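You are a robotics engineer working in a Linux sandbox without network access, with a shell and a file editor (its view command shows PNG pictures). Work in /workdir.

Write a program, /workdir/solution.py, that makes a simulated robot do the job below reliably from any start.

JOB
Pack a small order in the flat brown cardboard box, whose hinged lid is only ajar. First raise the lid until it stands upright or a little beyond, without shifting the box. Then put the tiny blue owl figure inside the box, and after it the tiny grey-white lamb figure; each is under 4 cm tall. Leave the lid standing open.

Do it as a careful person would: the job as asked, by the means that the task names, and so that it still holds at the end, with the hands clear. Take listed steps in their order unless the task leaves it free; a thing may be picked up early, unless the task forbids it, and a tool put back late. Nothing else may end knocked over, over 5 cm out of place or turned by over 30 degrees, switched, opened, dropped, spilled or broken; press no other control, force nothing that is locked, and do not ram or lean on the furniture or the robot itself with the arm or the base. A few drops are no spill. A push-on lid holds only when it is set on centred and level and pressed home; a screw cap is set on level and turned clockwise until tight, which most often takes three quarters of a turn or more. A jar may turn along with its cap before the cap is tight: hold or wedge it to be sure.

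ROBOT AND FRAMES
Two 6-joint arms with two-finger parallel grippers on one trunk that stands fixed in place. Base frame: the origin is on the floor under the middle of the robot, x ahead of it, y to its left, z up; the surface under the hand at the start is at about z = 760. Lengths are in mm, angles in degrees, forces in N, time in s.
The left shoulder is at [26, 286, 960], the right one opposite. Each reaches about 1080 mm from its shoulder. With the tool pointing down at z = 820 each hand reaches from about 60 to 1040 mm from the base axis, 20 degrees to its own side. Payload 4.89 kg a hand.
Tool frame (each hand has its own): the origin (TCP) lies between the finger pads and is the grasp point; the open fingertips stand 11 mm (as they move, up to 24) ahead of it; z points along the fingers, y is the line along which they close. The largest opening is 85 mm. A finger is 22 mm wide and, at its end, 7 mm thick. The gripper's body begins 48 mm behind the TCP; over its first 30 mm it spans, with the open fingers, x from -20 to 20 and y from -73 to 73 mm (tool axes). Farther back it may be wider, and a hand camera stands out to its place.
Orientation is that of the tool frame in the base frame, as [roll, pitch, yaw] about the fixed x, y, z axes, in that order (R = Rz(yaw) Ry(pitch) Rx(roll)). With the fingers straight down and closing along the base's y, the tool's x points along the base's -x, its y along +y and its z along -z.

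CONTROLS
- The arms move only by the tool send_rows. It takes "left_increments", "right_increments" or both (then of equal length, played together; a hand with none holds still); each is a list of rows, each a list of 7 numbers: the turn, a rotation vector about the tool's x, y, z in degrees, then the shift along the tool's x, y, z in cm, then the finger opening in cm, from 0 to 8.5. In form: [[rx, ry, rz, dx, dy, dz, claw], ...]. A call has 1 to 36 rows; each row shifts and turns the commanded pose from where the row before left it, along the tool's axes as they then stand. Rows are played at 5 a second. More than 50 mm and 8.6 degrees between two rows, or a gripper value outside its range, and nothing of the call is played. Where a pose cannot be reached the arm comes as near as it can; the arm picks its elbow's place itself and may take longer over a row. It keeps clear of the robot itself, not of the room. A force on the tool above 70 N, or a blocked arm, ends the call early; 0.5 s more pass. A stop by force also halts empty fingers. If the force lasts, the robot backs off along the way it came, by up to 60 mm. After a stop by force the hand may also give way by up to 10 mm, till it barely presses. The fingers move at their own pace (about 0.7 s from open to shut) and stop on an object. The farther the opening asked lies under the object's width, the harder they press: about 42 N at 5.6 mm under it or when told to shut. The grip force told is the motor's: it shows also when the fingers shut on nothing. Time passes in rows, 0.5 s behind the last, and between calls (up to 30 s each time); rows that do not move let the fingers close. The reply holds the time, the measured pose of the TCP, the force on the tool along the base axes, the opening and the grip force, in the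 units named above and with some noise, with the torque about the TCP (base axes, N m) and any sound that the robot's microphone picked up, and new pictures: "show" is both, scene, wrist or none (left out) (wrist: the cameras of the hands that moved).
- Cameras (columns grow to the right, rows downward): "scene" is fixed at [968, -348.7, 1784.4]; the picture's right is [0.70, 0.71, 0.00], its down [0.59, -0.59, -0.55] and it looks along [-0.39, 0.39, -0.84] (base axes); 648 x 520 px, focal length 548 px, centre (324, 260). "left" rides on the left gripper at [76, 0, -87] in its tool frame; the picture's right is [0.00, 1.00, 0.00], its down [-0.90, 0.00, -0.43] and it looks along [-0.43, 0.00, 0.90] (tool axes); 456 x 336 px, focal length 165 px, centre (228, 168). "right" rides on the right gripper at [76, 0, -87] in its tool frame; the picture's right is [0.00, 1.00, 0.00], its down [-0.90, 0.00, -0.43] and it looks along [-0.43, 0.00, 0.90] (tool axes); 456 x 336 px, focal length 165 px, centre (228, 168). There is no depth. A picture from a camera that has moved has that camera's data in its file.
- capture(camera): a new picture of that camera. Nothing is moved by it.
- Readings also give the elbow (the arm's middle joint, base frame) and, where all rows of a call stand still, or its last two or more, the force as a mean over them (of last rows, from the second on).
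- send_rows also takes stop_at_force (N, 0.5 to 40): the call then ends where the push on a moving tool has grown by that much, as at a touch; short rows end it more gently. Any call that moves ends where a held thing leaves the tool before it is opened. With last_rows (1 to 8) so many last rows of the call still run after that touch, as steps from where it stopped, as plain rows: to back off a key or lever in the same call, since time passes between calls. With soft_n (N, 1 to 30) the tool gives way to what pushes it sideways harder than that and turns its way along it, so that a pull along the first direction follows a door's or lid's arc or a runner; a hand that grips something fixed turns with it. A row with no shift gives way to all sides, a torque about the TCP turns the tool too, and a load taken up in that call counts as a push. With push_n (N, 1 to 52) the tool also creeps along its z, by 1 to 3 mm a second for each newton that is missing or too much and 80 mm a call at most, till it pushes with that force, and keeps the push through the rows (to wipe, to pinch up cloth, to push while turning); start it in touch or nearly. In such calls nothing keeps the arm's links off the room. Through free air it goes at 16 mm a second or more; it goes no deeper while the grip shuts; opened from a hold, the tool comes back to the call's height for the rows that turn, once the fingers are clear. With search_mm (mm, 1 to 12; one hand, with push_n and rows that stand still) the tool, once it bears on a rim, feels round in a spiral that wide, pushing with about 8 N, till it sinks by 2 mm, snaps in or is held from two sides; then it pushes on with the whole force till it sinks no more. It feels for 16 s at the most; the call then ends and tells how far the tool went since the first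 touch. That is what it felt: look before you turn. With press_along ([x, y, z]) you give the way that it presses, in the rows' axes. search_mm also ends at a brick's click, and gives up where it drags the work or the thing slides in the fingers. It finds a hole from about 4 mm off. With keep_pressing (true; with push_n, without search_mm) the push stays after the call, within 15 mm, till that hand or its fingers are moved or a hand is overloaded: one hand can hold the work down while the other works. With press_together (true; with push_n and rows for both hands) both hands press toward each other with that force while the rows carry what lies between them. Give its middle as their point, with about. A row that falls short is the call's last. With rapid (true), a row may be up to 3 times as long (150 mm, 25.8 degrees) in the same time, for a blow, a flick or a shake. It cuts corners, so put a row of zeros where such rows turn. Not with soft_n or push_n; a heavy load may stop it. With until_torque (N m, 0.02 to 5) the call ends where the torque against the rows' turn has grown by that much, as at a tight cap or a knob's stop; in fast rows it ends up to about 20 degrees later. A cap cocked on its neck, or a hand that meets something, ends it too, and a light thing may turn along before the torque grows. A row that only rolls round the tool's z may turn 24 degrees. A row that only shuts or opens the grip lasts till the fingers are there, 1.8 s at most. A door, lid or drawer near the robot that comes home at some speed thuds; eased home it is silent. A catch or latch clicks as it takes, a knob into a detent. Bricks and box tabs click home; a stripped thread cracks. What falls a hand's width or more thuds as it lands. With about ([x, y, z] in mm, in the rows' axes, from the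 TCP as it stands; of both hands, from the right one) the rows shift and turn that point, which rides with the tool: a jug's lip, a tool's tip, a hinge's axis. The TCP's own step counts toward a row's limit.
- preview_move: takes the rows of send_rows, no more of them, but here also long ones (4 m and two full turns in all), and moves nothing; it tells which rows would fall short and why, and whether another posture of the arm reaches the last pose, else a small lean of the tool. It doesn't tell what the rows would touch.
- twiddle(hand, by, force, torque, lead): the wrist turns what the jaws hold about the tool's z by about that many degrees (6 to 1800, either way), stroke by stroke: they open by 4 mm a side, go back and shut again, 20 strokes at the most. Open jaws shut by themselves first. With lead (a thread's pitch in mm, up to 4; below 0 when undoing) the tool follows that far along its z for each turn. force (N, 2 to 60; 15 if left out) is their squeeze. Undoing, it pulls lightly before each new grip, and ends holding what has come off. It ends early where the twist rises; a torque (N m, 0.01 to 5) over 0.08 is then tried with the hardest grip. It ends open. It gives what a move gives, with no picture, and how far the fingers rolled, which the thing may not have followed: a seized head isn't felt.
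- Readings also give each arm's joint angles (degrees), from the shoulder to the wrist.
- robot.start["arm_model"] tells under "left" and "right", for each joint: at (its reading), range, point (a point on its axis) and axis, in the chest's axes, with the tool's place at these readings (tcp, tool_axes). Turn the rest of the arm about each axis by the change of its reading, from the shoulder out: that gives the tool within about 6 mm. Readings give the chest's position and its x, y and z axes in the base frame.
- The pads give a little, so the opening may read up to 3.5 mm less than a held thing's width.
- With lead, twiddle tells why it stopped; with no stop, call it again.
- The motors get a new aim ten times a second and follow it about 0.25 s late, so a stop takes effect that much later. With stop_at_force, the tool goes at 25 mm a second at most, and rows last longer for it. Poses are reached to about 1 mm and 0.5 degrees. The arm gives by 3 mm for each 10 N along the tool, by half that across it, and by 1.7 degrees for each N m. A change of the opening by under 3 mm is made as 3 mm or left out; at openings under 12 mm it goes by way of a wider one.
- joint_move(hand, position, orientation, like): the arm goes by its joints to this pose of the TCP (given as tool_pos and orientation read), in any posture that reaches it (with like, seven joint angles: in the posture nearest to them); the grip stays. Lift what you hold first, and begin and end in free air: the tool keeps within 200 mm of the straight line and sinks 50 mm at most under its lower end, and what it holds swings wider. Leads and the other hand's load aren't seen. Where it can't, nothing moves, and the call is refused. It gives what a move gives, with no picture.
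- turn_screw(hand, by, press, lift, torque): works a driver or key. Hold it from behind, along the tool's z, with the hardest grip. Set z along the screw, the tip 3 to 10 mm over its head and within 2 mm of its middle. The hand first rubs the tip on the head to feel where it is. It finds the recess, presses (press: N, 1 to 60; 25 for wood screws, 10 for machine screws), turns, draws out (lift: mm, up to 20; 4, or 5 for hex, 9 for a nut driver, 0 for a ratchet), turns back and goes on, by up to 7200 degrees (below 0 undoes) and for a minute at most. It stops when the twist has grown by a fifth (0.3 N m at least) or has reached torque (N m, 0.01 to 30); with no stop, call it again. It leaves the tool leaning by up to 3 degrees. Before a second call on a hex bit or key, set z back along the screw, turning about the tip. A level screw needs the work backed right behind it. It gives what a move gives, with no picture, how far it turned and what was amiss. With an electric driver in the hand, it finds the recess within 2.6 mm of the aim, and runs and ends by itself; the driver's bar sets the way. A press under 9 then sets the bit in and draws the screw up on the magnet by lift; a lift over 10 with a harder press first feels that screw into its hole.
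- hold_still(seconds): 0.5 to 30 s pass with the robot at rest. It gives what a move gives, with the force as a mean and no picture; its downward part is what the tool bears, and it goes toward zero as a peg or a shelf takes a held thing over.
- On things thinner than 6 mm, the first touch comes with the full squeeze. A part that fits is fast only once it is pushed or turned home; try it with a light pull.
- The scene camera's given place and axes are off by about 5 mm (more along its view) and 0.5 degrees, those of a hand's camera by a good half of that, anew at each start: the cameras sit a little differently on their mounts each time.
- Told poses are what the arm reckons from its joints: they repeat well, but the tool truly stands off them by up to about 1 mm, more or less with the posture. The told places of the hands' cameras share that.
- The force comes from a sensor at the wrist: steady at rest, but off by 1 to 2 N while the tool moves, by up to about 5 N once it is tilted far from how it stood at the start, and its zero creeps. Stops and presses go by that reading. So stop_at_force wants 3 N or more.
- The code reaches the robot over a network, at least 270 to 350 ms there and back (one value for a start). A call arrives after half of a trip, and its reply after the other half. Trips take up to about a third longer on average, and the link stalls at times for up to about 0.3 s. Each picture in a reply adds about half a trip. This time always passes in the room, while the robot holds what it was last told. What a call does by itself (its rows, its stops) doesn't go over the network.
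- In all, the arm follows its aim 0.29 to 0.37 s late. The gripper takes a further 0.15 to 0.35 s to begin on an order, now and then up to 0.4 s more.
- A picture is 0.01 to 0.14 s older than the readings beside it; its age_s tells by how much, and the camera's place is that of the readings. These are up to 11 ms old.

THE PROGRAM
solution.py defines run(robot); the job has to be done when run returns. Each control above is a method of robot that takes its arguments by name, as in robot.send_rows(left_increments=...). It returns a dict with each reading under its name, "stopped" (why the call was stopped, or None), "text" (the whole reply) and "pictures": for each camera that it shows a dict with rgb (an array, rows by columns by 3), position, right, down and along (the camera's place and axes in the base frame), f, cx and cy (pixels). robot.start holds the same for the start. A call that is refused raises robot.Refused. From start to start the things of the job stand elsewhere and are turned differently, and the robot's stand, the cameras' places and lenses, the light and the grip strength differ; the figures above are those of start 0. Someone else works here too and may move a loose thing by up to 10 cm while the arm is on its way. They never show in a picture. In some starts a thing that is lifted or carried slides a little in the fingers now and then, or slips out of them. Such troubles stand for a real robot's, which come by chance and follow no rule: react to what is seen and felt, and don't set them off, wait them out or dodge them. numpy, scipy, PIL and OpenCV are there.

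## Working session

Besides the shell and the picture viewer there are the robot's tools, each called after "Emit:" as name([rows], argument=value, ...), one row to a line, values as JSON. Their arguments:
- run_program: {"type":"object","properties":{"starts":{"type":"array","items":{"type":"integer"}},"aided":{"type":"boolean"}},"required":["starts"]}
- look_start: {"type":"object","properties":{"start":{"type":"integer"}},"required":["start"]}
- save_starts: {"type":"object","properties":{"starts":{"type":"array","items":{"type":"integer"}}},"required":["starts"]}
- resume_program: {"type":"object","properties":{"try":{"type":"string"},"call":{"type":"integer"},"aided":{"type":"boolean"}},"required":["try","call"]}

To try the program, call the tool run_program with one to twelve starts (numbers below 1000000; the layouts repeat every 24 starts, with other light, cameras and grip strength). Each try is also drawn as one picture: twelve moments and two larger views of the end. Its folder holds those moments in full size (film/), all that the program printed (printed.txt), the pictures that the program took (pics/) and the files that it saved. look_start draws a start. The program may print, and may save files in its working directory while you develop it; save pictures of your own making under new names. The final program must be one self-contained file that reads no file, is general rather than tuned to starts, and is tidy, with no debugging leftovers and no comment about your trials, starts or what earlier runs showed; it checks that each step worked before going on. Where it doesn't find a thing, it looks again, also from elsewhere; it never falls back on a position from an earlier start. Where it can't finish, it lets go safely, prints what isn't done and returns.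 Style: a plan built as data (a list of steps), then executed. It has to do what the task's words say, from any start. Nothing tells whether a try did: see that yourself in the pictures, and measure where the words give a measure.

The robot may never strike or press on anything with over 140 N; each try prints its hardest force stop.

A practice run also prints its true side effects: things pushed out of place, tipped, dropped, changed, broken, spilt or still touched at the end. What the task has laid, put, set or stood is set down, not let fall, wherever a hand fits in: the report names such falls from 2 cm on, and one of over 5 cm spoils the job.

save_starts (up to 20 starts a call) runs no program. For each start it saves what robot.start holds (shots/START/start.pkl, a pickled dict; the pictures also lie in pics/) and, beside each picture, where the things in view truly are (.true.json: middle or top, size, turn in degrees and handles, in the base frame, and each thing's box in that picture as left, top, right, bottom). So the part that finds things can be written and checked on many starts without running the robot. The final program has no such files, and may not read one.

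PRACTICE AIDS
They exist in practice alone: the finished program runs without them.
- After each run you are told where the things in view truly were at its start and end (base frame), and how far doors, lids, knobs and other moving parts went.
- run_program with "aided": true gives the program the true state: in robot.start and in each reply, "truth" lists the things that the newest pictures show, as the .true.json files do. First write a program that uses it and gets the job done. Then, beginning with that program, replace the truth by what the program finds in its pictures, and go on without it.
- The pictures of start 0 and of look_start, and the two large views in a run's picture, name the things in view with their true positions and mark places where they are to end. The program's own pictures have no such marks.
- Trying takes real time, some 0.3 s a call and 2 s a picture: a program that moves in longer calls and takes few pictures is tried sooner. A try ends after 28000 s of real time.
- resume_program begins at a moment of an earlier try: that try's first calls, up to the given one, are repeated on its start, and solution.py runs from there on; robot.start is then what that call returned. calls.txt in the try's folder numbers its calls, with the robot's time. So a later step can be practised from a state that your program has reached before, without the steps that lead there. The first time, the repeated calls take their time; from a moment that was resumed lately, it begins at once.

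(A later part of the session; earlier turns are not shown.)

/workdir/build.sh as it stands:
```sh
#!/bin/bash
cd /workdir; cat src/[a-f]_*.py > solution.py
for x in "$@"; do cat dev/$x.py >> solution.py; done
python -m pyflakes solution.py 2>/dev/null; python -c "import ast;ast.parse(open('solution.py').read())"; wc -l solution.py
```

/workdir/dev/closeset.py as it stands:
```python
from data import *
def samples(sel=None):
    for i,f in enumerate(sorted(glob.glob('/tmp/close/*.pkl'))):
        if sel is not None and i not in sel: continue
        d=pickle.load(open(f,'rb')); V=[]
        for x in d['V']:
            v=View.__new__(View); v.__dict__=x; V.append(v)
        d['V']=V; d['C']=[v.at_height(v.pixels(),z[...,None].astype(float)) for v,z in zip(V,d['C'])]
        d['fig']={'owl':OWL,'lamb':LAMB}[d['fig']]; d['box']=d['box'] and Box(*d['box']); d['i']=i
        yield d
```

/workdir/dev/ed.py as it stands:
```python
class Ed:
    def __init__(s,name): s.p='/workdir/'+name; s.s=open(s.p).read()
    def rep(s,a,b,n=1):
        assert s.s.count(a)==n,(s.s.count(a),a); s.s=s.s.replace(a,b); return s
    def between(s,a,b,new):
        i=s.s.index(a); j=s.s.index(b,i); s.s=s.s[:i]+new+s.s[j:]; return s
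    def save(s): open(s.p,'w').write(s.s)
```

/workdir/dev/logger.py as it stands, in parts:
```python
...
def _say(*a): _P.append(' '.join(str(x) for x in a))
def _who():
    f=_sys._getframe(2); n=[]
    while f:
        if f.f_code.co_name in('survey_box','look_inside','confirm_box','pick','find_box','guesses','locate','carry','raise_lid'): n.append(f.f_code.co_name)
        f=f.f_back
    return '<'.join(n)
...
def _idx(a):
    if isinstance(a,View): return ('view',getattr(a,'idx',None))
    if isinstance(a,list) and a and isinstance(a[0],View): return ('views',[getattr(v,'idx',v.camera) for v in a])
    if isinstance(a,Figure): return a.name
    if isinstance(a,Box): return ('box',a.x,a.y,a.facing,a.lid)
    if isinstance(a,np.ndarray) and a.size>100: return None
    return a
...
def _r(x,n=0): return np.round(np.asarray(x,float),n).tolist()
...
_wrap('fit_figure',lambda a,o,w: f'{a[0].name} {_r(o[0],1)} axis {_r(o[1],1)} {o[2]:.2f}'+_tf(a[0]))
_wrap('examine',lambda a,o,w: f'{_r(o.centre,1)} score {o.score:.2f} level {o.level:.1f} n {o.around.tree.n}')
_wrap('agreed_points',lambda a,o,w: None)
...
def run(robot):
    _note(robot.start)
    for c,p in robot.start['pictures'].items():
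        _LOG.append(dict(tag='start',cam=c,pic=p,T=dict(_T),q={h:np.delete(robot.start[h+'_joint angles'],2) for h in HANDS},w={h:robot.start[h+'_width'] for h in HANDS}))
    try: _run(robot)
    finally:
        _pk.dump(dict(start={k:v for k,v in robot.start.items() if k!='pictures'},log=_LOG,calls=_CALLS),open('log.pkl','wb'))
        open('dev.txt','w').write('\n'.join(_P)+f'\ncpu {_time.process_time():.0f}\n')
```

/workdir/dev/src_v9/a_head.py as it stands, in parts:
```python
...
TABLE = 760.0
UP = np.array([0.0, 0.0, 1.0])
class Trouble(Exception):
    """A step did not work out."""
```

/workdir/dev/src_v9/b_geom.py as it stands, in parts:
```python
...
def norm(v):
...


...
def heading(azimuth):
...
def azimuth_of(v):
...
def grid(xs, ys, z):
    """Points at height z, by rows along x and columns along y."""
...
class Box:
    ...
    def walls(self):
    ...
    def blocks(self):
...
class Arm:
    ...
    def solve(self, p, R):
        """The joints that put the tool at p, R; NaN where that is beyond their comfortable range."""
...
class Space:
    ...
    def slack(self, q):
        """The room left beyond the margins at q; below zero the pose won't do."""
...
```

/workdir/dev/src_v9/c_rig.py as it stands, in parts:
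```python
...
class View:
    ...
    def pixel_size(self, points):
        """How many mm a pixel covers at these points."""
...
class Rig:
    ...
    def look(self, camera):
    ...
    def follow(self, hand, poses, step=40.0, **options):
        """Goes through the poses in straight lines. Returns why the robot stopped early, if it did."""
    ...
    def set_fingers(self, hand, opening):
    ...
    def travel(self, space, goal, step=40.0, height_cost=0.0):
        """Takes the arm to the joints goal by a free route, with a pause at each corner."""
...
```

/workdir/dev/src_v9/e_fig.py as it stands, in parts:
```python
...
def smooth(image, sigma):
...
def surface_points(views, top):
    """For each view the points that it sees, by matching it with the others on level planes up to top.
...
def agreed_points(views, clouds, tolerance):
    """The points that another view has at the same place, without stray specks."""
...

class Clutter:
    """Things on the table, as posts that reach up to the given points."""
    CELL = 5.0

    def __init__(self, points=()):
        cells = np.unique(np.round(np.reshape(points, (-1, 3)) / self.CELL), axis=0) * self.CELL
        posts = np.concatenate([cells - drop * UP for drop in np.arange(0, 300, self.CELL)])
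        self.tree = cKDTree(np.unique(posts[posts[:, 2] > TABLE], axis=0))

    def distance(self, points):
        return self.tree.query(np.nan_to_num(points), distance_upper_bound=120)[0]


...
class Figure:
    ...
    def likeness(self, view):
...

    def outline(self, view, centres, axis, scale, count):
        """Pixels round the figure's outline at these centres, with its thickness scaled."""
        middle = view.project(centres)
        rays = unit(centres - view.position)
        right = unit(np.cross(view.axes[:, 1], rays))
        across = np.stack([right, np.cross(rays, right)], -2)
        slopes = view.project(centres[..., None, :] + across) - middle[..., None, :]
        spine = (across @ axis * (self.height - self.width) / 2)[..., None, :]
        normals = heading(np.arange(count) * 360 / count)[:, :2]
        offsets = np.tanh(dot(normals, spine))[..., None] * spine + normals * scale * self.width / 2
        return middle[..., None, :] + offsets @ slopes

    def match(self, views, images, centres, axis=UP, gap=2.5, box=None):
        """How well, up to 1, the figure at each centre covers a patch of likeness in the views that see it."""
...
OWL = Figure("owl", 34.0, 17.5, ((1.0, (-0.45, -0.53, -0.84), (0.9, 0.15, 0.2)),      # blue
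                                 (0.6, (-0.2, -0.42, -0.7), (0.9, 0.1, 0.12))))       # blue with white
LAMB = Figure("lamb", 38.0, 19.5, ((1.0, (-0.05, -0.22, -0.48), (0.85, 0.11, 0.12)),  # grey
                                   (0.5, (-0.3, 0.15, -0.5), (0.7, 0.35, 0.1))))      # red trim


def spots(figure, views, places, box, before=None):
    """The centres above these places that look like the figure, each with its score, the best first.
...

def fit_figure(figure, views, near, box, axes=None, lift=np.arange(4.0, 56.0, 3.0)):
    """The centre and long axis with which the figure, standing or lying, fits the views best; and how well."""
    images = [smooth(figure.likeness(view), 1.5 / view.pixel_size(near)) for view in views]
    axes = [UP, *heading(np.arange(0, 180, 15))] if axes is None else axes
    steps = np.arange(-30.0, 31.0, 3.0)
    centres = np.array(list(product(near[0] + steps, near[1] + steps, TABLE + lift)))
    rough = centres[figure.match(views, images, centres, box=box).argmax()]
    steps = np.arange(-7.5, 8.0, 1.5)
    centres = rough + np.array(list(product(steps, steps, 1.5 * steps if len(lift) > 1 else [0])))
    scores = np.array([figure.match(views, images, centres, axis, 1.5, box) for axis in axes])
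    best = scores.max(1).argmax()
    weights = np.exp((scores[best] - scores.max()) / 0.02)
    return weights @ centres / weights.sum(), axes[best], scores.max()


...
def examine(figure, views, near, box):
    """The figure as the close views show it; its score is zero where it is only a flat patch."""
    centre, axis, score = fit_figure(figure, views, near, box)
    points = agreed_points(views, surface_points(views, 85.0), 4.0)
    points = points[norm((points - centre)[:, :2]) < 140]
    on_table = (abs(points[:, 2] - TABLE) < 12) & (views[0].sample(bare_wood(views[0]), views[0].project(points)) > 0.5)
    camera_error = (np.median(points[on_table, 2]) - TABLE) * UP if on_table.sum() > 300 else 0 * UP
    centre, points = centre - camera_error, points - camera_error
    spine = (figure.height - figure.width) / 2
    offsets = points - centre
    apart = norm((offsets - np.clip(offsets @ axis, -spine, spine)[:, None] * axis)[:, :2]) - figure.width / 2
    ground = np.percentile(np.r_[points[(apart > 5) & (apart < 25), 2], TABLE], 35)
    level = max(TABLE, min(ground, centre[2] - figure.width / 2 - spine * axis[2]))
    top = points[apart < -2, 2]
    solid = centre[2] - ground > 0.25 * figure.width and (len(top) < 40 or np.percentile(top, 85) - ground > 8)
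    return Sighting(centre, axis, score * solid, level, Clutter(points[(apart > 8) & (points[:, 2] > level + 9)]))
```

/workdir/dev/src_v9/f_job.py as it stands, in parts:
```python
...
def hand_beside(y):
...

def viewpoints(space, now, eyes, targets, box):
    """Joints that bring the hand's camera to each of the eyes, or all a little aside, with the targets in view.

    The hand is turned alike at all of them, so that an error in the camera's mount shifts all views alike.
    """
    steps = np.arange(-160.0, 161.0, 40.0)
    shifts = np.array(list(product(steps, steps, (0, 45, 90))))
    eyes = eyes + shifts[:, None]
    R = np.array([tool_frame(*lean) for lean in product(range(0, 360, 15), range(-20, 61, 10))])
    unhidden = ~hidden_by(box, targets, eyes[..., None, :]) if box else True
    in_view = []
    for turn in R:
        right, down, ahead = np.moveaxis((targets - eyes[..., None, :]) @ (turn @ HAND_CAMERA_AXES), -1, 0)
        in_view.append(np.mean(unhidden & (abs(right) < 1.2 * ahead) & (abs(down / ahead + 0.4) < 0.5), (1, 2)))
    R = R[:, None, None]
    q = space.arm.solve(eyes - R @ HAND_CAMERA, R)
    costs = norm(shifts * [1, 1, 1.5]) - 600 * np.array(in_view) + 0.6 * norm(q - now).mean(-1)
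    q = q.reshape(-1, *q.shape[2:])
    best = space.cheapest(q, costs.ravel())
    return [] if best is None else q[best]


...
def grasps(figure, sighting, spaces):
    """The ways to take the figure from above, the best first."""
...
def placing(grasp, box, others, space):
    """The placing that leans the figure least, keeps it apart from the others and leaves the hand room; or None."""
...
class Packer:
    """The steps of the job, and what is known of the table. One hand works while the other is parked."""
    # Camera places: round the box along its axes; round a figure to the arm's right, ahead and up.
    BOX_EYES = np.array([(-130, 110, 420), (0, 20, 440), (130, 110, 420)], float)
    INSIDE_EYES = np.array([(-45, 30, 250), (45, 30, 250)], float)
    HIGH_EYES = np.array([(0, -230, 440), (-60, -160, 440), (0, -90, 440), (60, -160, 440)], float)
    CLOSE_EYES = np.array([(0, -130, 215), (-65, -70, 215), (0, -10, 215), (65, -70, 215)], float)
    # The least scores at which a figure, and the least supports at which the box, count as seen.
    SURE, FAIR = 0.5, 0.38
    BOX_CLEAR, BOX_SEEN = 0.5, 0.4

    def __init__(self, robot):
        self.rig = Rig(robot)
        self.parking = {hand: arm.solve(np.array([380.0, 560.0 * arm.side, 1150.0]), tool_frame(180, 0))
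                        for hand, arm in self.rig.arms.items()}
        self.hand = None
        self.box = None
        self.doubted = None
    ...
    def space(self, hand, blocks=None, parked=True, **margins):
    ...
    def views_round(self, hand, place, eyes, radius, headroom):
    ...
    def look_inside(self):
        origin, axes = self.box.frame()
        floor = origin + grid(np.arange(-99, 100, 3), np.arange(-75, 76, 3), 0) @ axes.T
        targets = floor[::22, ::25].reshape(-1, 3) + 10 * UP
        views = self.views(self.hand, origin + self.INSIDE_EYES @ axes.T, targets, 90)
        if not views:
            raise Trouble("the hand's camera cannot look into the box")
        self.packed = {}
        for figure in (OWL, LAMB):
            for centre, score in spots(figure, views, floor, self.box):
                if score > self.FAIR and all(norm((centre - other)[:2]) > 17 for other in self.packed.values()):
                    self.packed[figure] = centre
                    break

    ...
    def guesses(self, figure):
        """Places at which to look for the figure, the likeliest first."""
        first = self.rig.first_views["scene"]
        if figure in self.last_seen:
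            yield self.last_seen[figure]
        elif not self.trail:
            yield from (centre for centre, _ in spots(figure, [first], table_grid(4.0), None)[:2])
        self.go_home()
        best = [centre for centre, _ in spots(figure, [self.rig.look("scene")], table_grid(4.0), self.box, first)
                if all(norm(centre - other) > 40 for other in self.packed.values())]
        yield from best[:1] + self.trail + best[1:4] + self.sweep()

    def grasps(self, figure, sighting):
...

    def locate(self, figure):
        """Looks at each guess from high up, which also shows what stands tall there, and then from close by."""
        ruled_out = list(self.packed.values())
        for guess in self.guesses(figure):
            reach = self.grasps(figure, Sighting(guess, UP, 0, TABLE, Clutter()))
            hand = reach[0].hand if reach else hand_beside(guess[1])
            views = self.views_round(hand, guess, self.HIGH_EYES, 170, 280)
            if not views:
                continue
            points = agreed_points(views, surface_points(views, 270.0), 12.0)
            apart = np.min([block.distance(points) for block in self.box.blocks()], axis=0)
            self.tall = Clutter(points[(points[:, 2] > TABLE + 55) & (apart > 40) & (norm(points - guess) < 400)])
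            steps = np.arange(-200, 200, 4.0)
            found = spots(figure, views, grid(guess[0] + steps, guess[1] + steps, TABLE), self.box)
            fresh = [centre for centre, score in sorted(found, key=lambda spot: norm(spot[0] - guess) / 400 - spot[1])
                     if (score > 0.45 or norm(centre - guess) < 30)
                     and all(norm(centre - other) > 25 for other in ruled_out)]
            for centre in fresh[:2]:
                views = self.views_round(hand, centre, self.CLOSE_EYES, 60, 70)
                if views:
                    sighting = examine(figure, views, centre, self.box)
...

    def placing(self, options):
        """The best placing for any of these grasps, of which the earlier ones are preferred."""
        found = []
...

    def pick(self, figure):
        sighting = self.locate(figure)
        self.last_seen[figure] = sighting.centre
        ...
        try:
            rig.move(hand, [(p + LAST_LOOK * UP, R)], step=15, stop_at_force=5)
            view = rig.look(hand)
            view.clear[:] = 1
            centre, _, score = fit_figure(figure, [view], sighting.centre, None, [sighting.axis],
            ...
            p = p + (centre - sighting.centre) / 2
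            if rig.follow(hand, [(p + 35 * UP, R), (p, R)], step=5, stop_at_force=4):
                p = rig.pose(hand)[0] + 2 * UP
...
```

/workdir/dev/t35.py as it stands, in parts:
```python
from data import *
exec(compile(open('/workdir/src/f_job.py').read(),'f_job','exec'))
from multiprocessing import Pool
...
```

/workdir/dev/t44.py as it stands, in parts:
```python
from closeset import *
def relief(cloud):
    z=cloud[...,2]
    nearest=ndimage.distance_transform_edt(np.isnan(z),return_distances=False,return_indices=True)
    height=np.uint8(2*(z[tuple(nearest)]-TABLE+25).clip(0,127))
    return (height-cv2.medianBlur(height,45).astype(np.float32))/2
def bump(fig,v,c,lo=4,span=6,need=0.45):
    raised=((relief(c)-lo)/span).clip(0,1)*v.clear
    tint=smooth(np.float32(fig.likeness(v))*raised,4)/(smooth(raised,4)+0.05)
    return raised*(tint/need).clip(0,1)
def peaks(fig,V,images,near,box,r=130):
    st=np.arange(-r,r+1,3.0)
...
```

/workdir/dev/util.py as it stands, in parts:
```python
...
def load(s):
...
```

```bash
cd /workdir/dev && python - <<'E'
from ed import Ed
e=Ed('src/e_fig.py')
e.rep('''class Clutter:
''','''def relief(cloud):
    """For each pixel, how far its point stands above those round it."""
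    z = cloud[..., 2]
    nearest = ndimage.distance_transform_edt(np.isnan(z), return_distances=False, return_indices=True)
    steps = np.uint8(2 * np.nan_to_num(z[tuple(nearest)] - TABLE + 25).clip(0, 127))
    return (np.float32(steps) - cv2.medianBlur(steps, 45)) / 2


class Clutter:
''')
e.rep('''    def outline(self, view, centres, axis, scale, count):
''','''    def bumps(self, view, cloud):
        """For each pixel, how surely it belongs to a raised patch that is largely of the figure's colours."""
        raised = ((relief(cloud) - 3) / 6).clip(0, 1) * view.clear
        tint = smooth(self.likeness(view) * raised, 4.0) / (smooth(raised, 4.0) + 0.05)
        return raised * np.minimum(tint / 0.45, 1)

    def outline(self, view, centres, axis, scale, count):
''')
e.rep('''                                   (0.5, (-0.3, 0.15, -0.5), (0.7, 0.35, 0.1))))      # red trim
''','''                                   (0.5, (-0.3, 0.15, -0.5), (0.7, 0.35, 0.1)),       # red trim
                                   (0.5, (-0.3, 0.38, -0.69), (0.7, 0.33, 0.11))))    # red parcel
''')
e.between('def fit_figure(','    points = points[norm((points - centre)','''def fit_figure(figure, views, images, near, box, axes=None, lift=np.arange(4.0, 56.0, 3.0)):
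    """The centre and long axis with which the figure, standing or lying, fits the images best; and how well."""
    images = [smooth(image, 1.5 / view.pixel_size(near)) for view, image in zip(views, images)]
    axes = [UP, *heading(np.arange(0, 180, 15))] if axes is None else axes
    steps = np.arange(-18.0, 19.0, 3.0)
    centres = np.array(list(product(near[0] + steps, near[1] + steps, TABLE + lift)))
    rough = centres[figure.match(views, images, centres, box=box).argmax()]
    steps = np.arange(-7.5, 8.0, 1.5)
    centres = rough + np.array(list(product(steps, steps, 1.5 * steps if len(lift) > 1 else [0])))
    scores = np.array([figure.match(views, images, centres, axis, 1.5, box) for axis in axes])
    best = scores.max(1).argmax()
    weights = np.exp((scores[best] - scores.max()) / 0.02)
    return weights @ centres / weights.sum(), axes[best], scores.max()


@dataclass(frozen=True)
class Sighting:
    """A figure seen from close by, the height of what it rests on, and the things round it.

    score tells how well it shows by colour and relief together, contrast how well by colour alone.
    """
    centre: np.ndarray
    axis: np.ndarray
    score: float
    contrast: float
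    level: float
    around: Clutter


def examine(figure, views, near, box):
    """What is most like the figure in the close views, within a hand's width of near."""
    clouds = surface_points(views, 85.0)
    cues = ([figure.likeness(view) for view in views], list(map(figure.bumps, views, clouds)))
    steps = np.arange(-111.0, 112.0, 3.0)
    centres = np.array(list(product(near[0] + steps, near[1] + steps, TABLE + np.arange(8, 41, 8))))
    scores = sum(figure.match(views, images, centres, box=box) for images in cues) - norm(centres - near) / 500
    by_colour, by_relief = (fit_figure(figure, views, images, centres[scores.argmax()], box) for images in cues)
    centre, axis, _ = by_colour if by_colour[2] > 0.75 * by_relief[2] else by_relief
    score = np.sqrt(max(by_colour[2], 0) * max(by_relief[2], 0))
    points = agreed_points(views, clouds, 4.0)
''')
e.between('    top = points[apart < -2, 2]','\n\n' if False else 'Clutter(points[(apart > 8)','''    return Sighting(centre, axis, score, by_colour[2], level, ''')
e.save()
f=Ed('src/f_job.py')
f.between('    def locate(self, figure):','    def placing(self, options):','''    def look_from_above(self, figure, hand, guess):
        """Notes what stands tall round guess, and returns the places there that are worth a close look."""
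        views = self.views_round(hand, guess, self.HIGH_EYES, 170, 280)
        if not views:
            return []
        points = agreed_points(views, surface_points(views, 270.0), 12.0)
        apart = np.min([block.distance(points) for block in self.box.blocks()], axis=0)
        self.tall = Clutter(points[(points[:, 2] > TABLE + 55) & (apart > 40) & (norm(points - guess) < 400)])
        steps = np.arange(-200, 200, 4.0)
        found = spots(figure, views, grid(guess[0] + steps, guess[1] + steps, TABLE), self.box)
        found = [spot for spot in found if spot[1] > 0.5] + [(guess, 0.55)]
        return [centre for centre, _ in sorted(found, key=lambda spot: norm(spot[0] - guess) / 400 - spot[1])[:3]]

    def locate(self, figure):
        """Looks at each guess from high up and then from close by, until the figure is plain to see."""
        searched = []
        for guess in self.guesses(figure):
            if not apart_from(searched, guess, 60):
                continue
            reach = self.grasps(figure, Sighting(guess, UP, 0, 0, TABLE, Clutter()))
            hand = reach[0].hand if reach else hand_beside(guess[1])
            places = self.look_from_above(figure, hand, guess)
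            while places:
                place = places.pop(0)
                if apart_from(searched, place, 35) and (views := self.views_round(hand, place, self.CLOSE_EYES, 60, 70)):
                    searched.append(place)
                    sighting = examine(figure, views, place, self.box)
                    if sighting.score < self.FAINT or not apart_from(self.packed.values(), sighting.centre, 25):
                        continue
                    if apart_from([place], sighting.centre, 35):
                        places.insert(0, sighting.centre)
                    elif sighting.score > (self.FAIR if figure in self.not_found else self.SURE):
                        return sighting
        self.not_found.add(figure)
        raise Trouble(f"the {figure.name} is not in sight")

''')
f.rep('''def viewpoints(''','''def apart_from(others, place, distance):
    return all(norm((place - other)[:2]) > distance for other in others)


def viewpoints(''')
f.rep('''all(norm((centre - other)[:2]) > 17 for other in self.packed.values())''','apart_from(self.packed.values(), centre, 17)')
f.rep('''all(norm(centre - other) > 40 for other in self.packed.values())''','apart_from(self.packed.values(), centre, 40)')
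f.rep("SURE, FAIR = 0.5, 0.38","SURE, FAIR, FAINT = 0.45, 0.38, 0.28")
f.between('            view = rig.look(hand)\n','            if rig.follow(hand, [(p + 35','''            if sighting.contrast > self.SURE:
                p = p + self.last_look(hand, figure, sighting) / 2
''')
f.rep('''    def pick(self, figure):
''','''    def last_look(self, hand, figure, sighting):
        """How far from where it was sighted the figure shows between the fingers."""
        view = self.rig.look(hand)
        view.clear[:] = 1
        centre, _, score = fit_figure(figure, [view], [figure.likeness(view)], sighting.centre, None,
                                      [sighting.axis], sighting.centre[2:] - TABLE)
        if score < 0.5 * sighting.contrast or norm(centre - sighting.centre) > 14:
            raise Trouble(f"the {figure.name} is no longer where it was seen")
        return centre - sighting.centre

    def pick(self, figure):
''')
f.save()
E
tail -22 ../src/e_fig.py
cat > t49.py <<'E'
from closeset import *
import data
from data import np
_fit=data.fit_figure; F=[]
def ff(*a,**k):
    o=_fit(*a,**k); F.append(o); return o
data.fit_figure=ff
def ax(a): return 'U' if a[2]>0.5 else int(round(azimuth_of(a)))
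part=int(sys.argv[1])
for d in samples(range(part,2000,2)):
    data.surface_points=lambda v,t: d['C']
    t=np.array(d['T']['centre'],float); F.clear(); t0=time.time()
    s=data.examine(d['fig'],d['V'],d['near'],d['box'])
    e=s.centre-t
    print(d['i'],d['fig'].name,f"t{d['T']['tilt']} off {int(norm((t-d['near'])[:2]))}",'HIT ' if norm(e[:2])<20 else 'miss',f'{s.score:.2f} col {F[0][2]:.2f} {ax(F[0][1])} rel {F[1][2]:.2f} {ax(F[1][1])} apart {norm(F[0][0]-F[1][0]):.0f}',np.round(e if norm(e[:2])<20 else s.centre).astype(int).tolist(),ax(s.axis),f'lev {s.level:.0f} {time.time()-t0:.1f}s',flush=True)
E
export OMP_NUM_THREADS=1 OPENBLAS_NUM_THREADS=1; (python t49.py 0 > /tmp/o0 &  python t49.py 1 > /tmp/o1; wait); sort -n /tmp/o0 /tmp/o1 > /tmp/o; grep -v "t0 .*HIT" /tmp/o; grep "t0 .*HIT" /tmp/o | awk '{print $2,$7,$(NF-3)}' | sort | awk '{printf "%s ",$0}'
```

```text
    """What is most like the figure in the close views, within a hand's width of near."""
    clouds = surface_points(views, 85.0)
    cues = ([figure.likeness(view) for view in views], list(map(figure.bumps, views, clouds)))
    steps = np.arange(-111.0, 112.0, 3.0)
    centres = np.array(list(product(near[0] + steps, near[1] + steps, TABLE + np.arange(8, 41, 8))))
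    scores = sum(figure.match(views, images, centres, box=box) for images in cues) - norm(centres - near) / 500
    by_colour, by_relief = (fit_figure(figure, views, images, centres[scores.argmax()], box) for images in cues)
    centre, axis, _ = by_colour if by_colour[2] > 0.75 * by_relief[2] else by_relief
    score = np.sqrt(max(by_colour[2], 0) * max(by_relief[2], 0))
    points = agreed_points(views, clouds, 4.0)
    points = points[norm((points - centre)[:, :2]) < 140]
    on_table = (abs(points[:, 2] - TABLE) < 12) & (views[0].sample(bare_wood(views[0]), views[0].project(points)) > 0.5)
    camera_error = (np.median(points[on_table, 2]) - TABLE) * UP if on_table.sum() > 300 else 0 * UP
    centre, points = centre - camera_error, points - camera_error
    spine = (figure.height - figure.width) / 2
    offsets = points - centre
    apart = norm((offsets - np.clip(offsets @ axis, -spine, spine)[:, None] * axis)[:, :2]) - figure.width / 2
    ground = np.percentile(np.r_[points[(apart > 5) & (apart < 25), 2], TABLE], 35)
    level = max(TABLE, min(ground, centre[2] - figure.width / 2 - spine * axis[2]))
    return Sighting(centre, axis, score, by_colour[2], level, Clutter(points[(apart > 8) & (points[:, 2] > level + 9)]))


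0 owl t85 off 0 HIT  0.45 col 0.30 U rel 0.66 105 apart 12 [0, -2, -1] 105 lev 773 1.9s
9 lamb t0 off 332 miss 0.19 col 0.20 90 rel 0.18 U apart 10 [954, -368, 795] 90 lev 760 2.1s
10 lamb t0 off 433 miss 0.12 col 0.39 90 rel 0.04 75 apart 42 [701, -408, 778] 90 lev 768 2.2s
11 lamb t0 off 197 miss 0.19 col 0.20 U rel 0.18 90 apart 16 [711, 28, 786] U lev 761 2.4s
31 lamb t87 off 2 HIT  0.56 col 0.59 165 rel 0.54 165 apart 8 [1, -3, 5] 165 lev 760 2.0s
33 lamb t0 off 402 miss 0.20 col 0.20 90 rel 0.21 U apart 9 [954, -269, 793] 90 lev 760 2.1s
34 lamb t0 off 475 miss 0.18 col 0.59 U rel 0.05 U apart 18 [720, 487, 763] U lev 760 2.2s
35 lamb t0 off 324 miss 0.36 col 0.25 75 rel 0.54 135 apart 25 [945, 414, 777] 135 lev 760 2.1s
52 owl t82 off 2 HIT  0.47 col 0.80 60 rel 0.28 U apart 8 [0, -1, 0] 60 lev 763 1.8s
54 lamb t83 off 101 HIT  0.55 col 0.50 15 rel 0.62 U apart 7 [-1, -1, 4] 15 lev 772 2.2s
55 lamb t83 off 114 HIT  0.53 col 0.41 0 rel 0.70 30 apart 6 [-5, 0, -1] 30 lev 769 2.2s
56 lamb t83 off 114 HIT  0.41 col 0.39 15 rel 0.44 30 apart 23 [0, 0, 3] 15 lev 772 2.1s
57 lamb t83 off 319 miss 0.27 col 0.26 0 rel 0.29 135 apart 13 [934, 107, 790] 0 lev 765 2.0s
58 lamb t83 off 329 miss 0.30 col 0.26 165 rel 0.34 150 apart 7 [933, 108, 795] 165 lev 765 2.1s
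59 lamb t83 off 25 HIT  0.56 col 0.44 15 rel 0.72 15 apart 6 [0, -4, -2] 15 lev 769 2.3s
60 lamb t83 off 401 miss 0.00 col 0.12 60 rel 0.00 135 apart 13 [783, -67, 769] 60 lev 760 2.0s
61 lamb t83 off 340 miss 0.33 col 0.22 150 rel 0.49 30 apart 8 [785, 86, 775] 30 lev 766 2.0s
62 lamb t83 off 149 miss 0.15 col 0.25 165 rel 0.09 150 apart 10 [871, 349, 774] 165 lev 765 2.1s
63 lamb t83 off 138 miss 0.33 col 0.24 120 rel 0.47 105 apart 30 [796, 92, 767] 105 lev 760 2.2s
64 lamb t83 off 694 miss 0.15 col 0.33 90 rel 0.07 165 apart 18 [698, -361, 777] 90 lev 768 1.9s
65 lamb t83 off 249 miss 0.00 col 0.12 30 rel 0.00 105 apart 44 [581, 121, 771] 30 lev 761 1.9s
66 lamb t83 off 158 miss 0.15 col 0.28 0 rel 0.08 135 apart 13 [866, 397, 764] 0 lev 760 2.1s
67 lamb t83 off 205 miss 0.00 col 0.15 0 rel 0.00 60 apart 20 [582, 205, 762] 0 lev 760 2.0s
68 lamb t83 off 120 HIT  0.56 col 0.36 0 rel 0.86 0 apart 4 [0, -4, 0] 0 lev 771 2.1s
69 lamb t83 off 305 miss 0.23 col 0.14 165 rel 0.38 15 apart 29 [790, 89, 770] 15 lev 760 2.0s
70 lamb t83 off 678 miss 0.20 col 0.33 90 rel 0.12 105 apart 23 [697, -361, 780] 90 lev 770 2.0s
71 lamb t83 off 56 HIT  0.54 col 0.43 0 rel 0.68 30 apart 5 [-4, -2, 5] 30 lev 770 2.2s
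73 owl t92 off 16 HIT  0.60 col 0.48 0 rel 0.74 0 apart 4 [-1, 1, 7] 0 lev 769 1.6s
74 owl t92 off 141 miss 0.09 col 0.26 150 rel 0.03 U apart 7 [744, 221, 771] 150 lev 762 1.7s
75 owl t92 off 59 HIT  0.64 col 0.54 0 rel 0.78 0 apart 2 [1, 1, 4] 0 lev 770 1.8s
76 owl t92 off 118 HIT  0.36 col 0.39 0 rel 0.33 U apart 7 [-1, 5, 6] 0 lev 769 1.7s
78 lamb t87 off 5 HIT  0.54 col 0.56 105 rel 0.51 105 apart 5 [0, 2, 5] 105 lev 760 2.0s
80 owl t88 off 3 HIT  0.65 col 0.82 15 rel 0.52 0 apart 12 [1, -1, 0] 15 lev 760 1.6s
81 owl t88 off 5 HIT  0.71 col 0.83 0 rel 0.60 0 apart 7 [3, -1, -1] 0 lev 760 1.6s
lamb 0.63 U lamb 0.68 U lamb 0.71 U lamb 0.72 U lamb 0.73 U lamb 0.74 U lamb 0.75 U lamb 0.75 U lamb 0.76 U lamb 0.76 U lamb 0.76 U lamb 0.76 U lamb 0.77 U lamb 0.77 U lamb 0.77 U lamb 0.77 U lamb 0.77 U lamb 0.78 U lamb 0.78 U lamb 0.78 U lamb 0.79 U lamb 0.80 U lamb 0.81 U lamb 0.82 U lamb 0.82 U owl 0.69 U owl 0.69 U owl 0.70 U owl 0.70 U owl 0.71 U owl 0.72 U owl 0.72 U owl 0.72 U owl 0.72 U owl 0.74 U owl 0.74 U owl 0.74 U owl 0.74 U owl 0.75 U owl 0.75 U owl 0.76 U owl 0.77 U owl 0.77 U owl 0.77 U owl 0.78 U owl 0.78 U owl 0.79 U owl 0.80 U owl 0.82 U 
```

```bash
cd /workdir/dev && ls -la ../runs/013_*/log.pkl; ls ../runs/013_start58/pics | wc -l; ls ../runs/013_start62/pics | wc -l; python - <<'E'
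import pickle
D=pickle.load(open('/workdir/runs/013_start60/log.pkl','rb'))
e=D['log'][5]; print(len(D['log']),{k:(type(v).__name__,getattr(v,'shape',''),getattr(v,'dtype','')) for k,v in e['pic'].items()})
E
python - <<'E'
from ed import Ed
e=Ed('src/e_fig.py')
e.rep("    score = np.sqrt(max(by_colour[2], 0) * max(by_relief[2], 0))\n","    score = np.sqrt(max(by_colour[2], 0) * max(by_relief[2], 0)) * (norm(by_colour[0] - by_relief[0]) < 24)\n")
e.save()
f=Ed('src/f_job.py')
f.rep('''    # The least scores at which a figure, and the least supports at which the box, count as seen.
    SURE, FAIR, FAINT = 0.45, 0.38, 0.28
''','''    # The least scores at which a figure, and the least supports at which the box, count as seen.
    SURE, FAIR, FAINT, INSIDE = 0.44, 0.36, 0.28, 0.38
''')
f.rep("score > self.FAIR and apart_from","score > self.INSIDE and apart_from")
f.save()
l=Ed('dev/logger.py')
l.rep("f'{_r(o.centre,1)} score {o.score:.2f} level","f'{_r(o.centre,1)} score {o.score:.2f} contrast {o.contrast:.2f} level")
l.rep("'pick','find_box'","'pick','last_look','find_box'")
l.rep("    if isinstance(a,Figure): return a.name\n","    if isinstance(a,Figure): return a.name\n    if isinstance(a,list) and a and isinstance(a[0],np.ndarray) and a[0].size>100: return None\n")
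l.rep("""        _pk.dump(dict(start""","""        open('dev.txt','w').write('\\n'.join(_P)+f'\\ncpu {_time.process_time():.0f}\\n')
        _pk.dump(dict(start""")
l.rep("""'wb'))
        open('dev.txt','w').write('\\n'.join(_P)+f'\\ncpu {_time.process_time():.0f}\\n')
""","""'wb'))
""")
l.save()
E
cat > dropper.py <<'E'


# ======== dev: drop each figure a few times, to practise the recovery
ATTEMPTS=12
_carry=Packer.carry; _dropped=[]
def _drop_carry(self):
    n=len(self.packed)
    if _dropped.count(n)>=3: return _carry(self)
    _dropped.append(n)
    rng=np.random.default_rng(int(abs(self.rig.first_views['scene'].position.sum())*10)+len(_dropped))
    g=self.held; h=g.hand; arm=self.rig.arms[h]
    if not _owl: _owl.append(self.last_seen[OWL])
    for _ in range(200):
        p=_owl[0]+[rng.uniform(-270,-40),rng.uniform(-80,230) if g.figure is OWL else rng.uniform(-150,200),0]; p[2]=871+rng.uniform(-25,10)
        q=arm.solve(p,g.R)
        if self.space(h).slack(q)>=-30 and min(b.distance(p*[1,1,0]+790*UP) for b in self.box.walls())>60: break
    self.rig.travel(self.space(h),q,step=30)
    self.rig.set_fingers(h,40); self.rig.set_fingers(h,0)
    _say('DROPPED at',_r(p))
    raise Trouble('dev drop')
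_owl=[]
Packer.carry=_drop_carry
_guesses=Packer.guesses
def _few(self,figure):
    for i,g in enumerate(_guesses(self,figure)):
        if i==3:
            _say('GUESSES MISSED'); yield np.array(_T[figure.name+' figure']['centre'],float); return
        _say('guess',i,_r(g)); yield g
Packer.guesses=_few
E
cd .. && ./build.sh logger dropper && awk 'length>120' src/*
```

```text
-rw-r--r-- 1 agent agent 1737706934 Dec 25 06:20 ../runs/013_start58/log.pkl
-rw-r--r-- 1 agent agent  450561475 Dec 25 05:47 ../runs/013_start59/log.pkl
-rw-r--r-- 1 agent agent  160727795 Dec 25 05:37 ../runs/013_start60/log.pkl
976
906
80 {'position': ('ndarray', (3,), dtype('float64')), 'right': ('ndarray', (3,), dtype('float64')), 'down': ('ndarray', (3,), dtype('float64')), 'along': ('ndarray', (3,), dtype('float64')), 'f': ('float', '', ''), 'cx': ('float', '', ''), 'cy': ('float', '', ''), 'age_s': ('float', '', ''), 'rgb': ('ndarray', (336, 456, 3), dtype('uint8'))}
1482 solution.py
                if apart_from(searched, place, 35) and (views := self.views_round(hand, place, self.CLOSE_EYES, 60, 70)):
```

```bash
cd /workdir/dev && python - <<'E'
from ed import Ed
f=Ed('src/f_job.py')
f.between('''            while places:
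''','''        self.not_found.add(figure)
''','''            while places:
                place = places.pop(0)
                views = apart_from(searched, place, 35) and self.views_round(hand, place, self.CLOSE_EYES, 60, 70)
                if not views:
                    continue
                searched.append(place)
                sighting = examine(figure, views, place, self.box)
                if sighting.score > self.FAINT and apart_from(self.packed.values(), sighting.centre, 25):
                    if apart_from([place], sighting.centre, 35):
                        places.insert(0, sighting.centre)
                    elif sighting.score > (self.FAIR if figure in self.not_found else self.SURE):
                        return sighting
''')
f.save()
E
cd .. && rm runs/013_start58/log.pkl && ./build.sh logger dropper && awk 'length>120' src/*
```

```text
1483 solution.py
```

Emit:
run_program(starts=[63,64,65,66,67,68], aided=true)

```text
start 63: the program ran to its end; ended at 756 s after 360 calls; force stops 0; side effects: lamb figure was let fall 5 cm into its place; picture: runs/014_start63/film.png
truly, at the start (base frame, mm): mailer lid middle [420.0, 9.0, 857.0], turned to 23.6 degrees (shut 0.0, open 115.0); owl figure middle [869.0, 32.0, 777.0], turned -148.0 degrees; lamb figure middle [903.0, -30.0, 779.0], turned -38.0 degrees; mailer box middle [422.0, 10.0, 790.0], turned -64.0 degrees
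truly, at the end (base frame, mm): mailer lid middle [514.0, 54.0, 914.0], turned to 101.2 degrees (shut 0.0, open 115.0); owl figure middle [401.0, 37.0, 771.0], turned 142.0 degrees; mailer box top [422.0, 10.0, 762.0], turned -64.0 degrees; lamb figure middle [767.0, 164.0, 785.0], turned -44.0 degrees; mailer box middle [422.0, 10.0, 790.0], turned -64.0 degrees
truly, parts that move: mailer lid turns from 0 (shut) to 115 (open) degrees: 23.6 at the start, 23.6 to 101.2 on the way, 101.2 at the end; postal scale tare button slides from 0 (shut) to 2 (open) mm: -0 at the start, -0 to -0 on the way, -0 at the end; flamingo pencil pouch flap turns from 0 (shut) to 40 (open) degrees: -0 at the start, -0 to -0 on the way, -0 at the end; flamingo pencil pouch zip slider slides from 0 (shut) to 209 (open) mm: 0 at the start, 0 to 0 on the way, 0 at the end; mesh zip pouch flap turns from 0 (shut) to 40 (open) degrees: -0 at the start, -0 to -0 on the way, -0 at the end; mesh zip pouch zip slider slides from 0 (shut) to 181 (open) mm: 0 at the start, 0 to 0 on the way, 0 at the end; curing lamp tray slides from 0 (shut) to 115 (open) mm: 0 at the start, 0 to 0 on the way, 0 at the end; small spray bottle trigger turns from 0 (shut) to 20 (open) degrees: -0 at the start, -0 to -0 on the way, -0 at the end
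Trouble while trying to put the owl in the box: dev drop
The owl has slipped out of the fingers.
Trouble while trying to put the owl in the box: dev drop
The owl has slipped out of the fingers.
Trouble while trying to put the owl in the box: the owl is no longer where it was seen
Trouble while trying to put the owl in the box: dev drop
The owl has slipped out of the fingers.
Trouble while trying to put the owl in the box: the fingers missed the owl
Trouble while trying to put the owl in the box: the fingers missed the owl
Trouble while trying to put the lamb in the box: dev drop
The lamb has slipped out of the fingers.
The order is packed.

start 64: the program ran to its end; ended at 433 s after 198 calls; force stops 0; side effects: none; picture: runs/014_start64/film.png
truly, at the start (base frame, mm): mailer lid middle [327.0, 22.0, 857.0], turned to 23.6 degrees (shut 0.0, open 115.0); owl figure middle [869.0, 82.0, 777.0], turned -148.0 degrees; lamb figure middle [990.0, -30.0, 779.0], turned -120.0 degrees; flamingo pencil pouch flap middle [640.0, 222.0, 773.0], turned to -0.0 degrees (shut 0.0, open 40.0); postal scale middle [610.0, -360.0, 769.0], turned -90.0 degrees; postal scale tare button middle [524.0, -415.0, 779.0], slid to -0.0 (shut 0.0, open 2.0); flamingo pencil pouch zip slider middle [696.0, 319.0, 785.0], slid to 0.0 (shut 0.0, open 209.0)
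truly, at the end (base frame, mm): mailer lid middle [256.0, 97.0, 914.0], turned to 101.0 degrees (shut 0.0, open 115.0); owl figure middle [359.0, 30.0, 771.0], turned 17.0 degrees; mailer box top [326.0, 23.0, 762.0], turned 43.0 degrees; lamb figure middle [990.0, -30.0, 779.0], turned -120.0 degrees; flamingo pencil pouch flap middle [639.0, 222.0, 773.0], turned to -0.0 degrees (shut 0.0, open 40.0); postal scale middle [610.0, -360.0, 769.0], turned -90.0 degrees; postal scale tare button middle [524.0, -415.0, 779.0], slid to -0.0 (shut 0.0, open 2.0); flamingo pencil pouch zip slider middle [696.0, 319.0, 785.0], slid to 0.0 (shut 0.0, open 209.0)
truly, parts that move: mailer lid turns from 0 (shut) to 115 (open) degrees: 23.6 at the start, 23.6 to 101 on the way, 101 at the end; flamingo pencil pouch flap turns from 0 (shut) to 40 (open) degrees: -0 at the start, -0 to -0 on the way, -0 at the end; postal scale tare button slides from 0 (shut) to 2 (open) mm: -0 at the start, -0 to -0 on the way, -0 at the end; flamingo pencil pouch zip slider slides from 0 (shut) to 209 (open) mm: 0 at the start, 0 to 0 on the way, 0 at the end; mesh zip pouch flap turns from 0 (shut) to 40 (open) degrees: -0 at the start, -0 to -0 on the way, -0 at the end; small spray bottle trigger turns from 0 (shut) to 20 (open) degrees: -0 at the start, -0 to -0 on the way, -0 at the end; mesh zip pouch zip slider slides from 0 (shut) to 181 (open) mm: 0 at the start, 0 to 0 on the way, 0 at the end; start key slides from 0 (shut) to 2 (open) mm: -0 at the start, -0 to -0 on the way, -0 at the end
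Trouble while trying to put the owl in the box: dev drop
The owl has slipped out of the fingers.
Trouble while trying to put the owl in the box: dev drop
The owl has slipped out of the fingers.
Trouble while trying to put the owl in the box: dev drop
The owl has slipped out of the fingers.
The order is packed.

start 65: the program ran to its end; ended at 2435 s after 1233 calls; force stops 0; side effects: lamb figure was dropped, not set down; lamb figure was let fall 7 cm into its place; picture: runs/014_start65/film.png
truly, at the start (base frame, mm): mailer lid middle [418.0, -77.0, 857.0], turned to 23.6 degrees (shut 0.0, open 115.0); owl figure middle [869.0, 32.0, 777.0], turned -148.0 degrees; lamb figure middle [886.0, -83.0, 779.0], turned 23.0 degrees; flamingo pencil pouch flap middle [640.0, 172.0, 773.0], turned to -0.0 degrees (shut 0.0, open 40.0)
truly, at the end (base frame, mm): mailer lid middle [383.0, 19.0, 914.0], turned to 100.6 degrees (shut 0.0, open 115.0); owl figure middle [453.0, -78.0, 771.0], turned 32.0 degrees; mailer box top [417.0, -75.0, 762.0], turned 20.0 degrees; lamb figure middle [518.0, 8.0, 769.0], turned -150.0 degrees; flamingo pencil pouch flap middle [636.0, 172.0, 773.0], turned to -0.0 degrees (shut 0.0, open 40.0); flamingo pencil pouch zip slider middle [691.0, 270.0, 784.0], slid to 0.0 (shut 0.0, open 209.0)
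truly, parts that move: mailer lid turns from 0 (shut) to 115 (open) degrees: 23.6 at the start, 23.6 to 100.6 on the way, 100.6 at the end; flamingo pencil pouch flap turns from 0 (shut) to 40 (open) degrees: -0 at the start, -0 to -0 on the way, -0 at the end; mesh zip pouch zip slider slides from 0 (shut) to 181 (open) mm: 0 at the start, 0 to 0 on the way, 0 at the end; mesh zip pouch flap turns from 0 (shut) to 40 (open) degrees: -0 at the start, -0 to -0 on the way, -0 at the end; postal scale tare button slides from 0 (shut) to 2 (open) mm: -0 at the start, -0 to -0 on the way, -0 at the end; flamingo pencil pouch zip slider slides from 0 (shut) to 209 (open) mm: 0 at the start, 0 to 0 on the way, 0 at the end; small spray bottle trigger turns from 0 (shut) to 20 (open) degrees: -0 at the start, -0 to -0 on the way, -0 at the end; start key slides from 0 (shut) to 2 (open) mm: -0 at the start, -0 to -0 on the way, -0 at the end
Trouble while trying to put the owl in the box: dev drop
The owl has slipped out of the fingers.
Trouble while trying to put the owl in the box: dev drop
The owl has slipped out of the fingers.
Trouble while trying to put the owl in the box: dev drop
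The owl has slipped out of the fingers.
Trouble while trying to put the lamb in the box: dev drop
The lamb has slipped out of the fingers.
Trouble while trying to put the lamb in the box: dev drop
The lamb has slipped out of the fingers.
Trouble while trying to put the lamb in the box: the lamb is not in sight
Trouble while trying to put the lamb in the box: the lamb is not in sight
Trouble while trying to put the lamb in the box: the lamb is not in sight
Trouble while trying to put the lamb in the box: the lamb is not in sight
Trouble while trying to put the lamb in the box: the lamb is not in sight
Trouble while trying to put the lamb in the box: the lamb is not in sight
Trouble while trying to put the lamb in the box: the lamb is not in sight
Trouble while trying to put the lamb in the box: the lamb is not in sight
Trouble while trying to put the lamb in the box: the lamb is not in sight
Trouble while trying to put the lamb in the box: the lamb is not in sight
Not done: put the lamb in the box

start 66: the program ran to its end; ended at 714 s after 319 calls; force stops 0; side effects: none; picture: runs/014_start66/film.png
truly, at the start (base frame, mm): mailer lid middle [315.0, -41.0, 857.0], turned to 23.6 degrees (shut 0.0, open 115.0); owl figure middle [869.0, 82.0, 777.0], turned -148.0 degrees; mailer box top [315.0, -43.0, 762.0], turned -166.0 degrees; lamb figure middle [939.0, -37.0, 779.0], turned -127.0 degrees; postal scale middle [610.0, -360.0, 769.0], turned -90.0 degrees; postal scale tare button middle [524.0, -415.0, 779.0], slid to -0.0 (shut 0.0, open 2.0)
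truly, at the end (base frame, mm): mailer lid middle [339.0, -141.0, 914.0], turned to 100.7 degrees (shut 0.0, open 115.0); owl figure middle [285.0, -26.0, 771.0], turned -133.0 degrees; mailer box top [315.0, -43.0, 762.0], turned -166.0 degrees; lamb figure middle [939.0, -37.0, 779.0], turned -127.0 degrees; postal scale middle [610.0, -360.0, 769.0], turned -90.0 degrees; postal scale tare button middle [524.0, -415.0, 779.0], slid to -0.0 (shut 0.0, open 2.0)
truly, parts that move: mailer lid turns from 0 (shut) to 115 (open) degrees: 23.6 at the start, 23.6 to 100.7 on the way, 100.7 at the end; postal scale tare button slides from 0 (shut) to 2 (open) mm: -0 at the start, -0 to -0 on the way, -0 at the end; flamingo pencil pouch flap turns from 0 (shut) to 40 (open) degrees: -0 at the start, -0 to -0 on the way, -0 at the end; flamingo pencil pouch zip slider slides from 0 (shut) to 209 (open) mm: 0 at the start, 0 to 0 on the way, 0 at the end; mesh zip pouch flap turns from 0 (shut) to 40 (open) degrees: -0 at the start, -0 to -0 on the way, -0 at the end; mesh zip pouch zip slider slides from 0 (shut) to 181 (open) mm: 0 at the start, 0 to 0 on the way, 0 at the end; small spray bottle trigger turns from 0 (shut) to 20 (open) degrees: -0 at the start, -0 to -0 on the way, -0 at the end
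Trouble while trying to put the owl in the box: dev drop
The owl has slipped out of the fingers.
Trouble while trying to put the owl in the box: the owl is not in sight
Trouble while trying to put the owl in the box: dev drop
The owl has slipped out of the fingers.
Trouble while trying to put the owl in the box: dev drop
The owl has slipped out of the fingers.
Trouble while trying to put the owl in the box: the left arm was stopped: stopped in row 3 (left hand): the held thing left the tool; the commanded pose is now the measured one
The owl has slipped out of the fingers.
Trouble while trying to put the owl in the box: the owl is no longer where it was seen
The order is packed.

start 67: the program ran to its end; ended at 1003 s after 498 calls; force stops 0; side effects: lamb figure was dropped, not set down; lamb figure was let fall 8 cm into its place; picture: runs/014_start67/film.png
truly, at the start (base frame, mm): mailer lid middle [350.0, -27.0, 857.0], turned to 23.6 degrees (shut 0.0, open 115.0); owl figure middle [869.0, -18.0, 777.0], turned -148.0 degrees; mailer box top [348.0, -28.0, 762.0], turned 123.0 degrees; lamb figure middle [991.0, -107.0, 779.0], turned -71.0 degrees; postal scale tare button middle [524.0, -515.0, 779.0], slid to -0.0 (shut 0.0, open 2.0); postal scale middle [610.0, -460.0, 769.0], turned -90.0 degrees
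truly, at the end (base frame, mm): mailer lid middle [266.0, -82.0, 915.0], turned to 99.1 degrees (shut 0.0, open 115.0); owl figure middle [326.0, -9.0, 772.0], turned -108.0 degrees; mailer box top [348.0, -28.0, 762.0], turned 123.0 degrees; lamb figure middle [916.0, -77.0, 770.0], turned 14.0 degrees; postal scale tare button middle [524.0, -515.0, 779.0], slid to -0.0 (shut 0.0, open 2.0); postal scale middle [610.0, -460.0, 769.0], turned -90.0 degrees
truly, parts that move: mailer lid turns from 0 (shut) to 115 (open) degrees: 23.6 at the start, 23.6 to 99.1 on the way, 99.1 at the end; postal scale tare button slides from 0 (shut) to 2 (open) mm: -0 at the start, -0 to -0 on the way, -0 at the end; flamingo pencil pouch flap turns from 0 (shut) to 40 (open) degrees: -0 at the start, -0 to -0 on the way, -0 at the end; mesh zip pouch flap turns from 0 (shut) to 40 (open) degrees: -0 at the start, -0 to -0 on the way, -0 at the end; mesh zip pouch zip slider slides from 0 (shut) to 181 (open) mm: 0 at the start, 0 to 0 on the way, 0 at the end; flamingo pencil pouch zip slider slides from 0 (shut) to 209 (open) mm: 0 at the start, 0 to 0 on the way, 0 at the end; small spray bottle trigger turns from 0 (shut) to 20 (open) degrees: -0 at the start, -0 to -0 on the way, -0 at the end; notebook cover turns from 0 (shut) to 180 (open) degrees: 180 at the start, 180 to 180 on the way, 180 at the end
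Trouble while trying to put the owl in the box: dev drop
The owl has slipped out of the fingers.
Trouble while trying to put the owl in the box: dev drop
The owl has slipped out of the fingers.
Trouble while trying to put the owl in the box: the owl is not in sight
Trouble while trying to put the owl in the box: the owl is not in sight
Trouble while trying to put the owl in the box: the owl is not in sight
Trouble while trying to put the owl in the box: the right arm was stopped: stopped in row 5 (right hand): the held thing left the tool; the commanded pose is now the measured one
The owl has slipped out of the fingers.
Trouble while trying to put the lamb in the box: dev drop
The lamb has slipped out of the fingers.
Trouble while trying to put the lamb in the box: the fingers missed the lamb
Trouble while trying to put the lamb in the box: the lamb is not in sight
The order is packed.

start 68: the program ran to its end; ended at 904 s after 493 calls; force stops 0; side effects: owl figure was dropped, not set down; owl figure was let fall 8 cm into its place; picture: runs/014_start68/film.png
truly, at the start (base frame, mm): mailer lid middle [559.0, -140.0, 857.0], turned to 23.6 degrees (shut 0.0, open 115.0); owl figure middle [919.0, 32.0, 777.0], turned -148.0 degrees; lamb figure middle [935.0, -94.0, 779.0], turned 51.0 degrees; flamingo pencil pouch flap middle [690.0, 172.0, 773.0], turned to -0.0 degrees (shut 0.0, open 40.0)
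truly, at the end (base frame, mm): mailer lid middle [659.0, -162.0, 914.0], turned to 100.4 degrees (shut 0.0, open 115.0); owl figure middle [610.0, -20.0, 769.0], turned 123.0 degrees; mailer box top [561.0, -140.0, 762.0], turned -103.0 degrees; lamb figure middle [935.0, -94.0, 779.0], turned 51.0 degrees; flamingo pencil pouch flap middle [689.0, 172.0, 773.0], turned to -0.0 degrees (shut 0.0, open 40.0)
truly, parts that move: mailer lid turns from 0 (shut) to 115 (open) degrees: 23.6 at the start, 23.6 to 100.4 on the way, 100.4 at the end; flamingo pencil pouch flap turns from 0 (shut) to 40 (open) degrees: -0 at the start, -0 to -0 on the way, -0 at the end; postal scale tare button slides from 0 (shut) to 2 (open) mm: -0 at the start, -0 to -0 on the way, -0 at the end; mesh zip pouch flap turns from 0 (shut) to 40 (open) degrees: -0 at the start, -0 to -0 on the way, -0 at the end; mesh zip pouch zip slider slides from 0 (shut) to 181 (open) mm: 0 at the start, 0 to 0 on the way, 0 at the end; flamingo pencil pouch zip slider slides from 0 (shut) to 209 (open) mm: 0 at the start, 0 to 0 on the way, 0 at the end
Trouble while trying to put the owl in the box: dev drop
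The owl has slipped out of the fingers.
Trouble while trying to put the owl in the box: dev drop
The owl has slipped out of the fingers.
Trouble while trying to put the owl in the box: the owl is not in sight
Trouble while trying to put the owl in the box: dev drop
The owl has slipped out of the fingers.
Trouble while trying to put the owl in the box: the owl is no longer where it was seen
Trouble while trying to put the owl in the box: no hand can take the figure into the box
Trouble while trying to put the owl in the box: no hand can take the figure into the box
Trouble while trying to put the owl in the box: no hand can take the figure into the box
Trouble while trying to put the owl in the box: the owl is not in sight
Trouble while trying to put the owl in the box: no hand can take the figure into the box
Trouble while trying to put the owl in the box: the owl is not in sight
Trouble while trying to put the owl in the box: the owl is not in sight
Not done: put the owl in the box; put the lamb in the box
```

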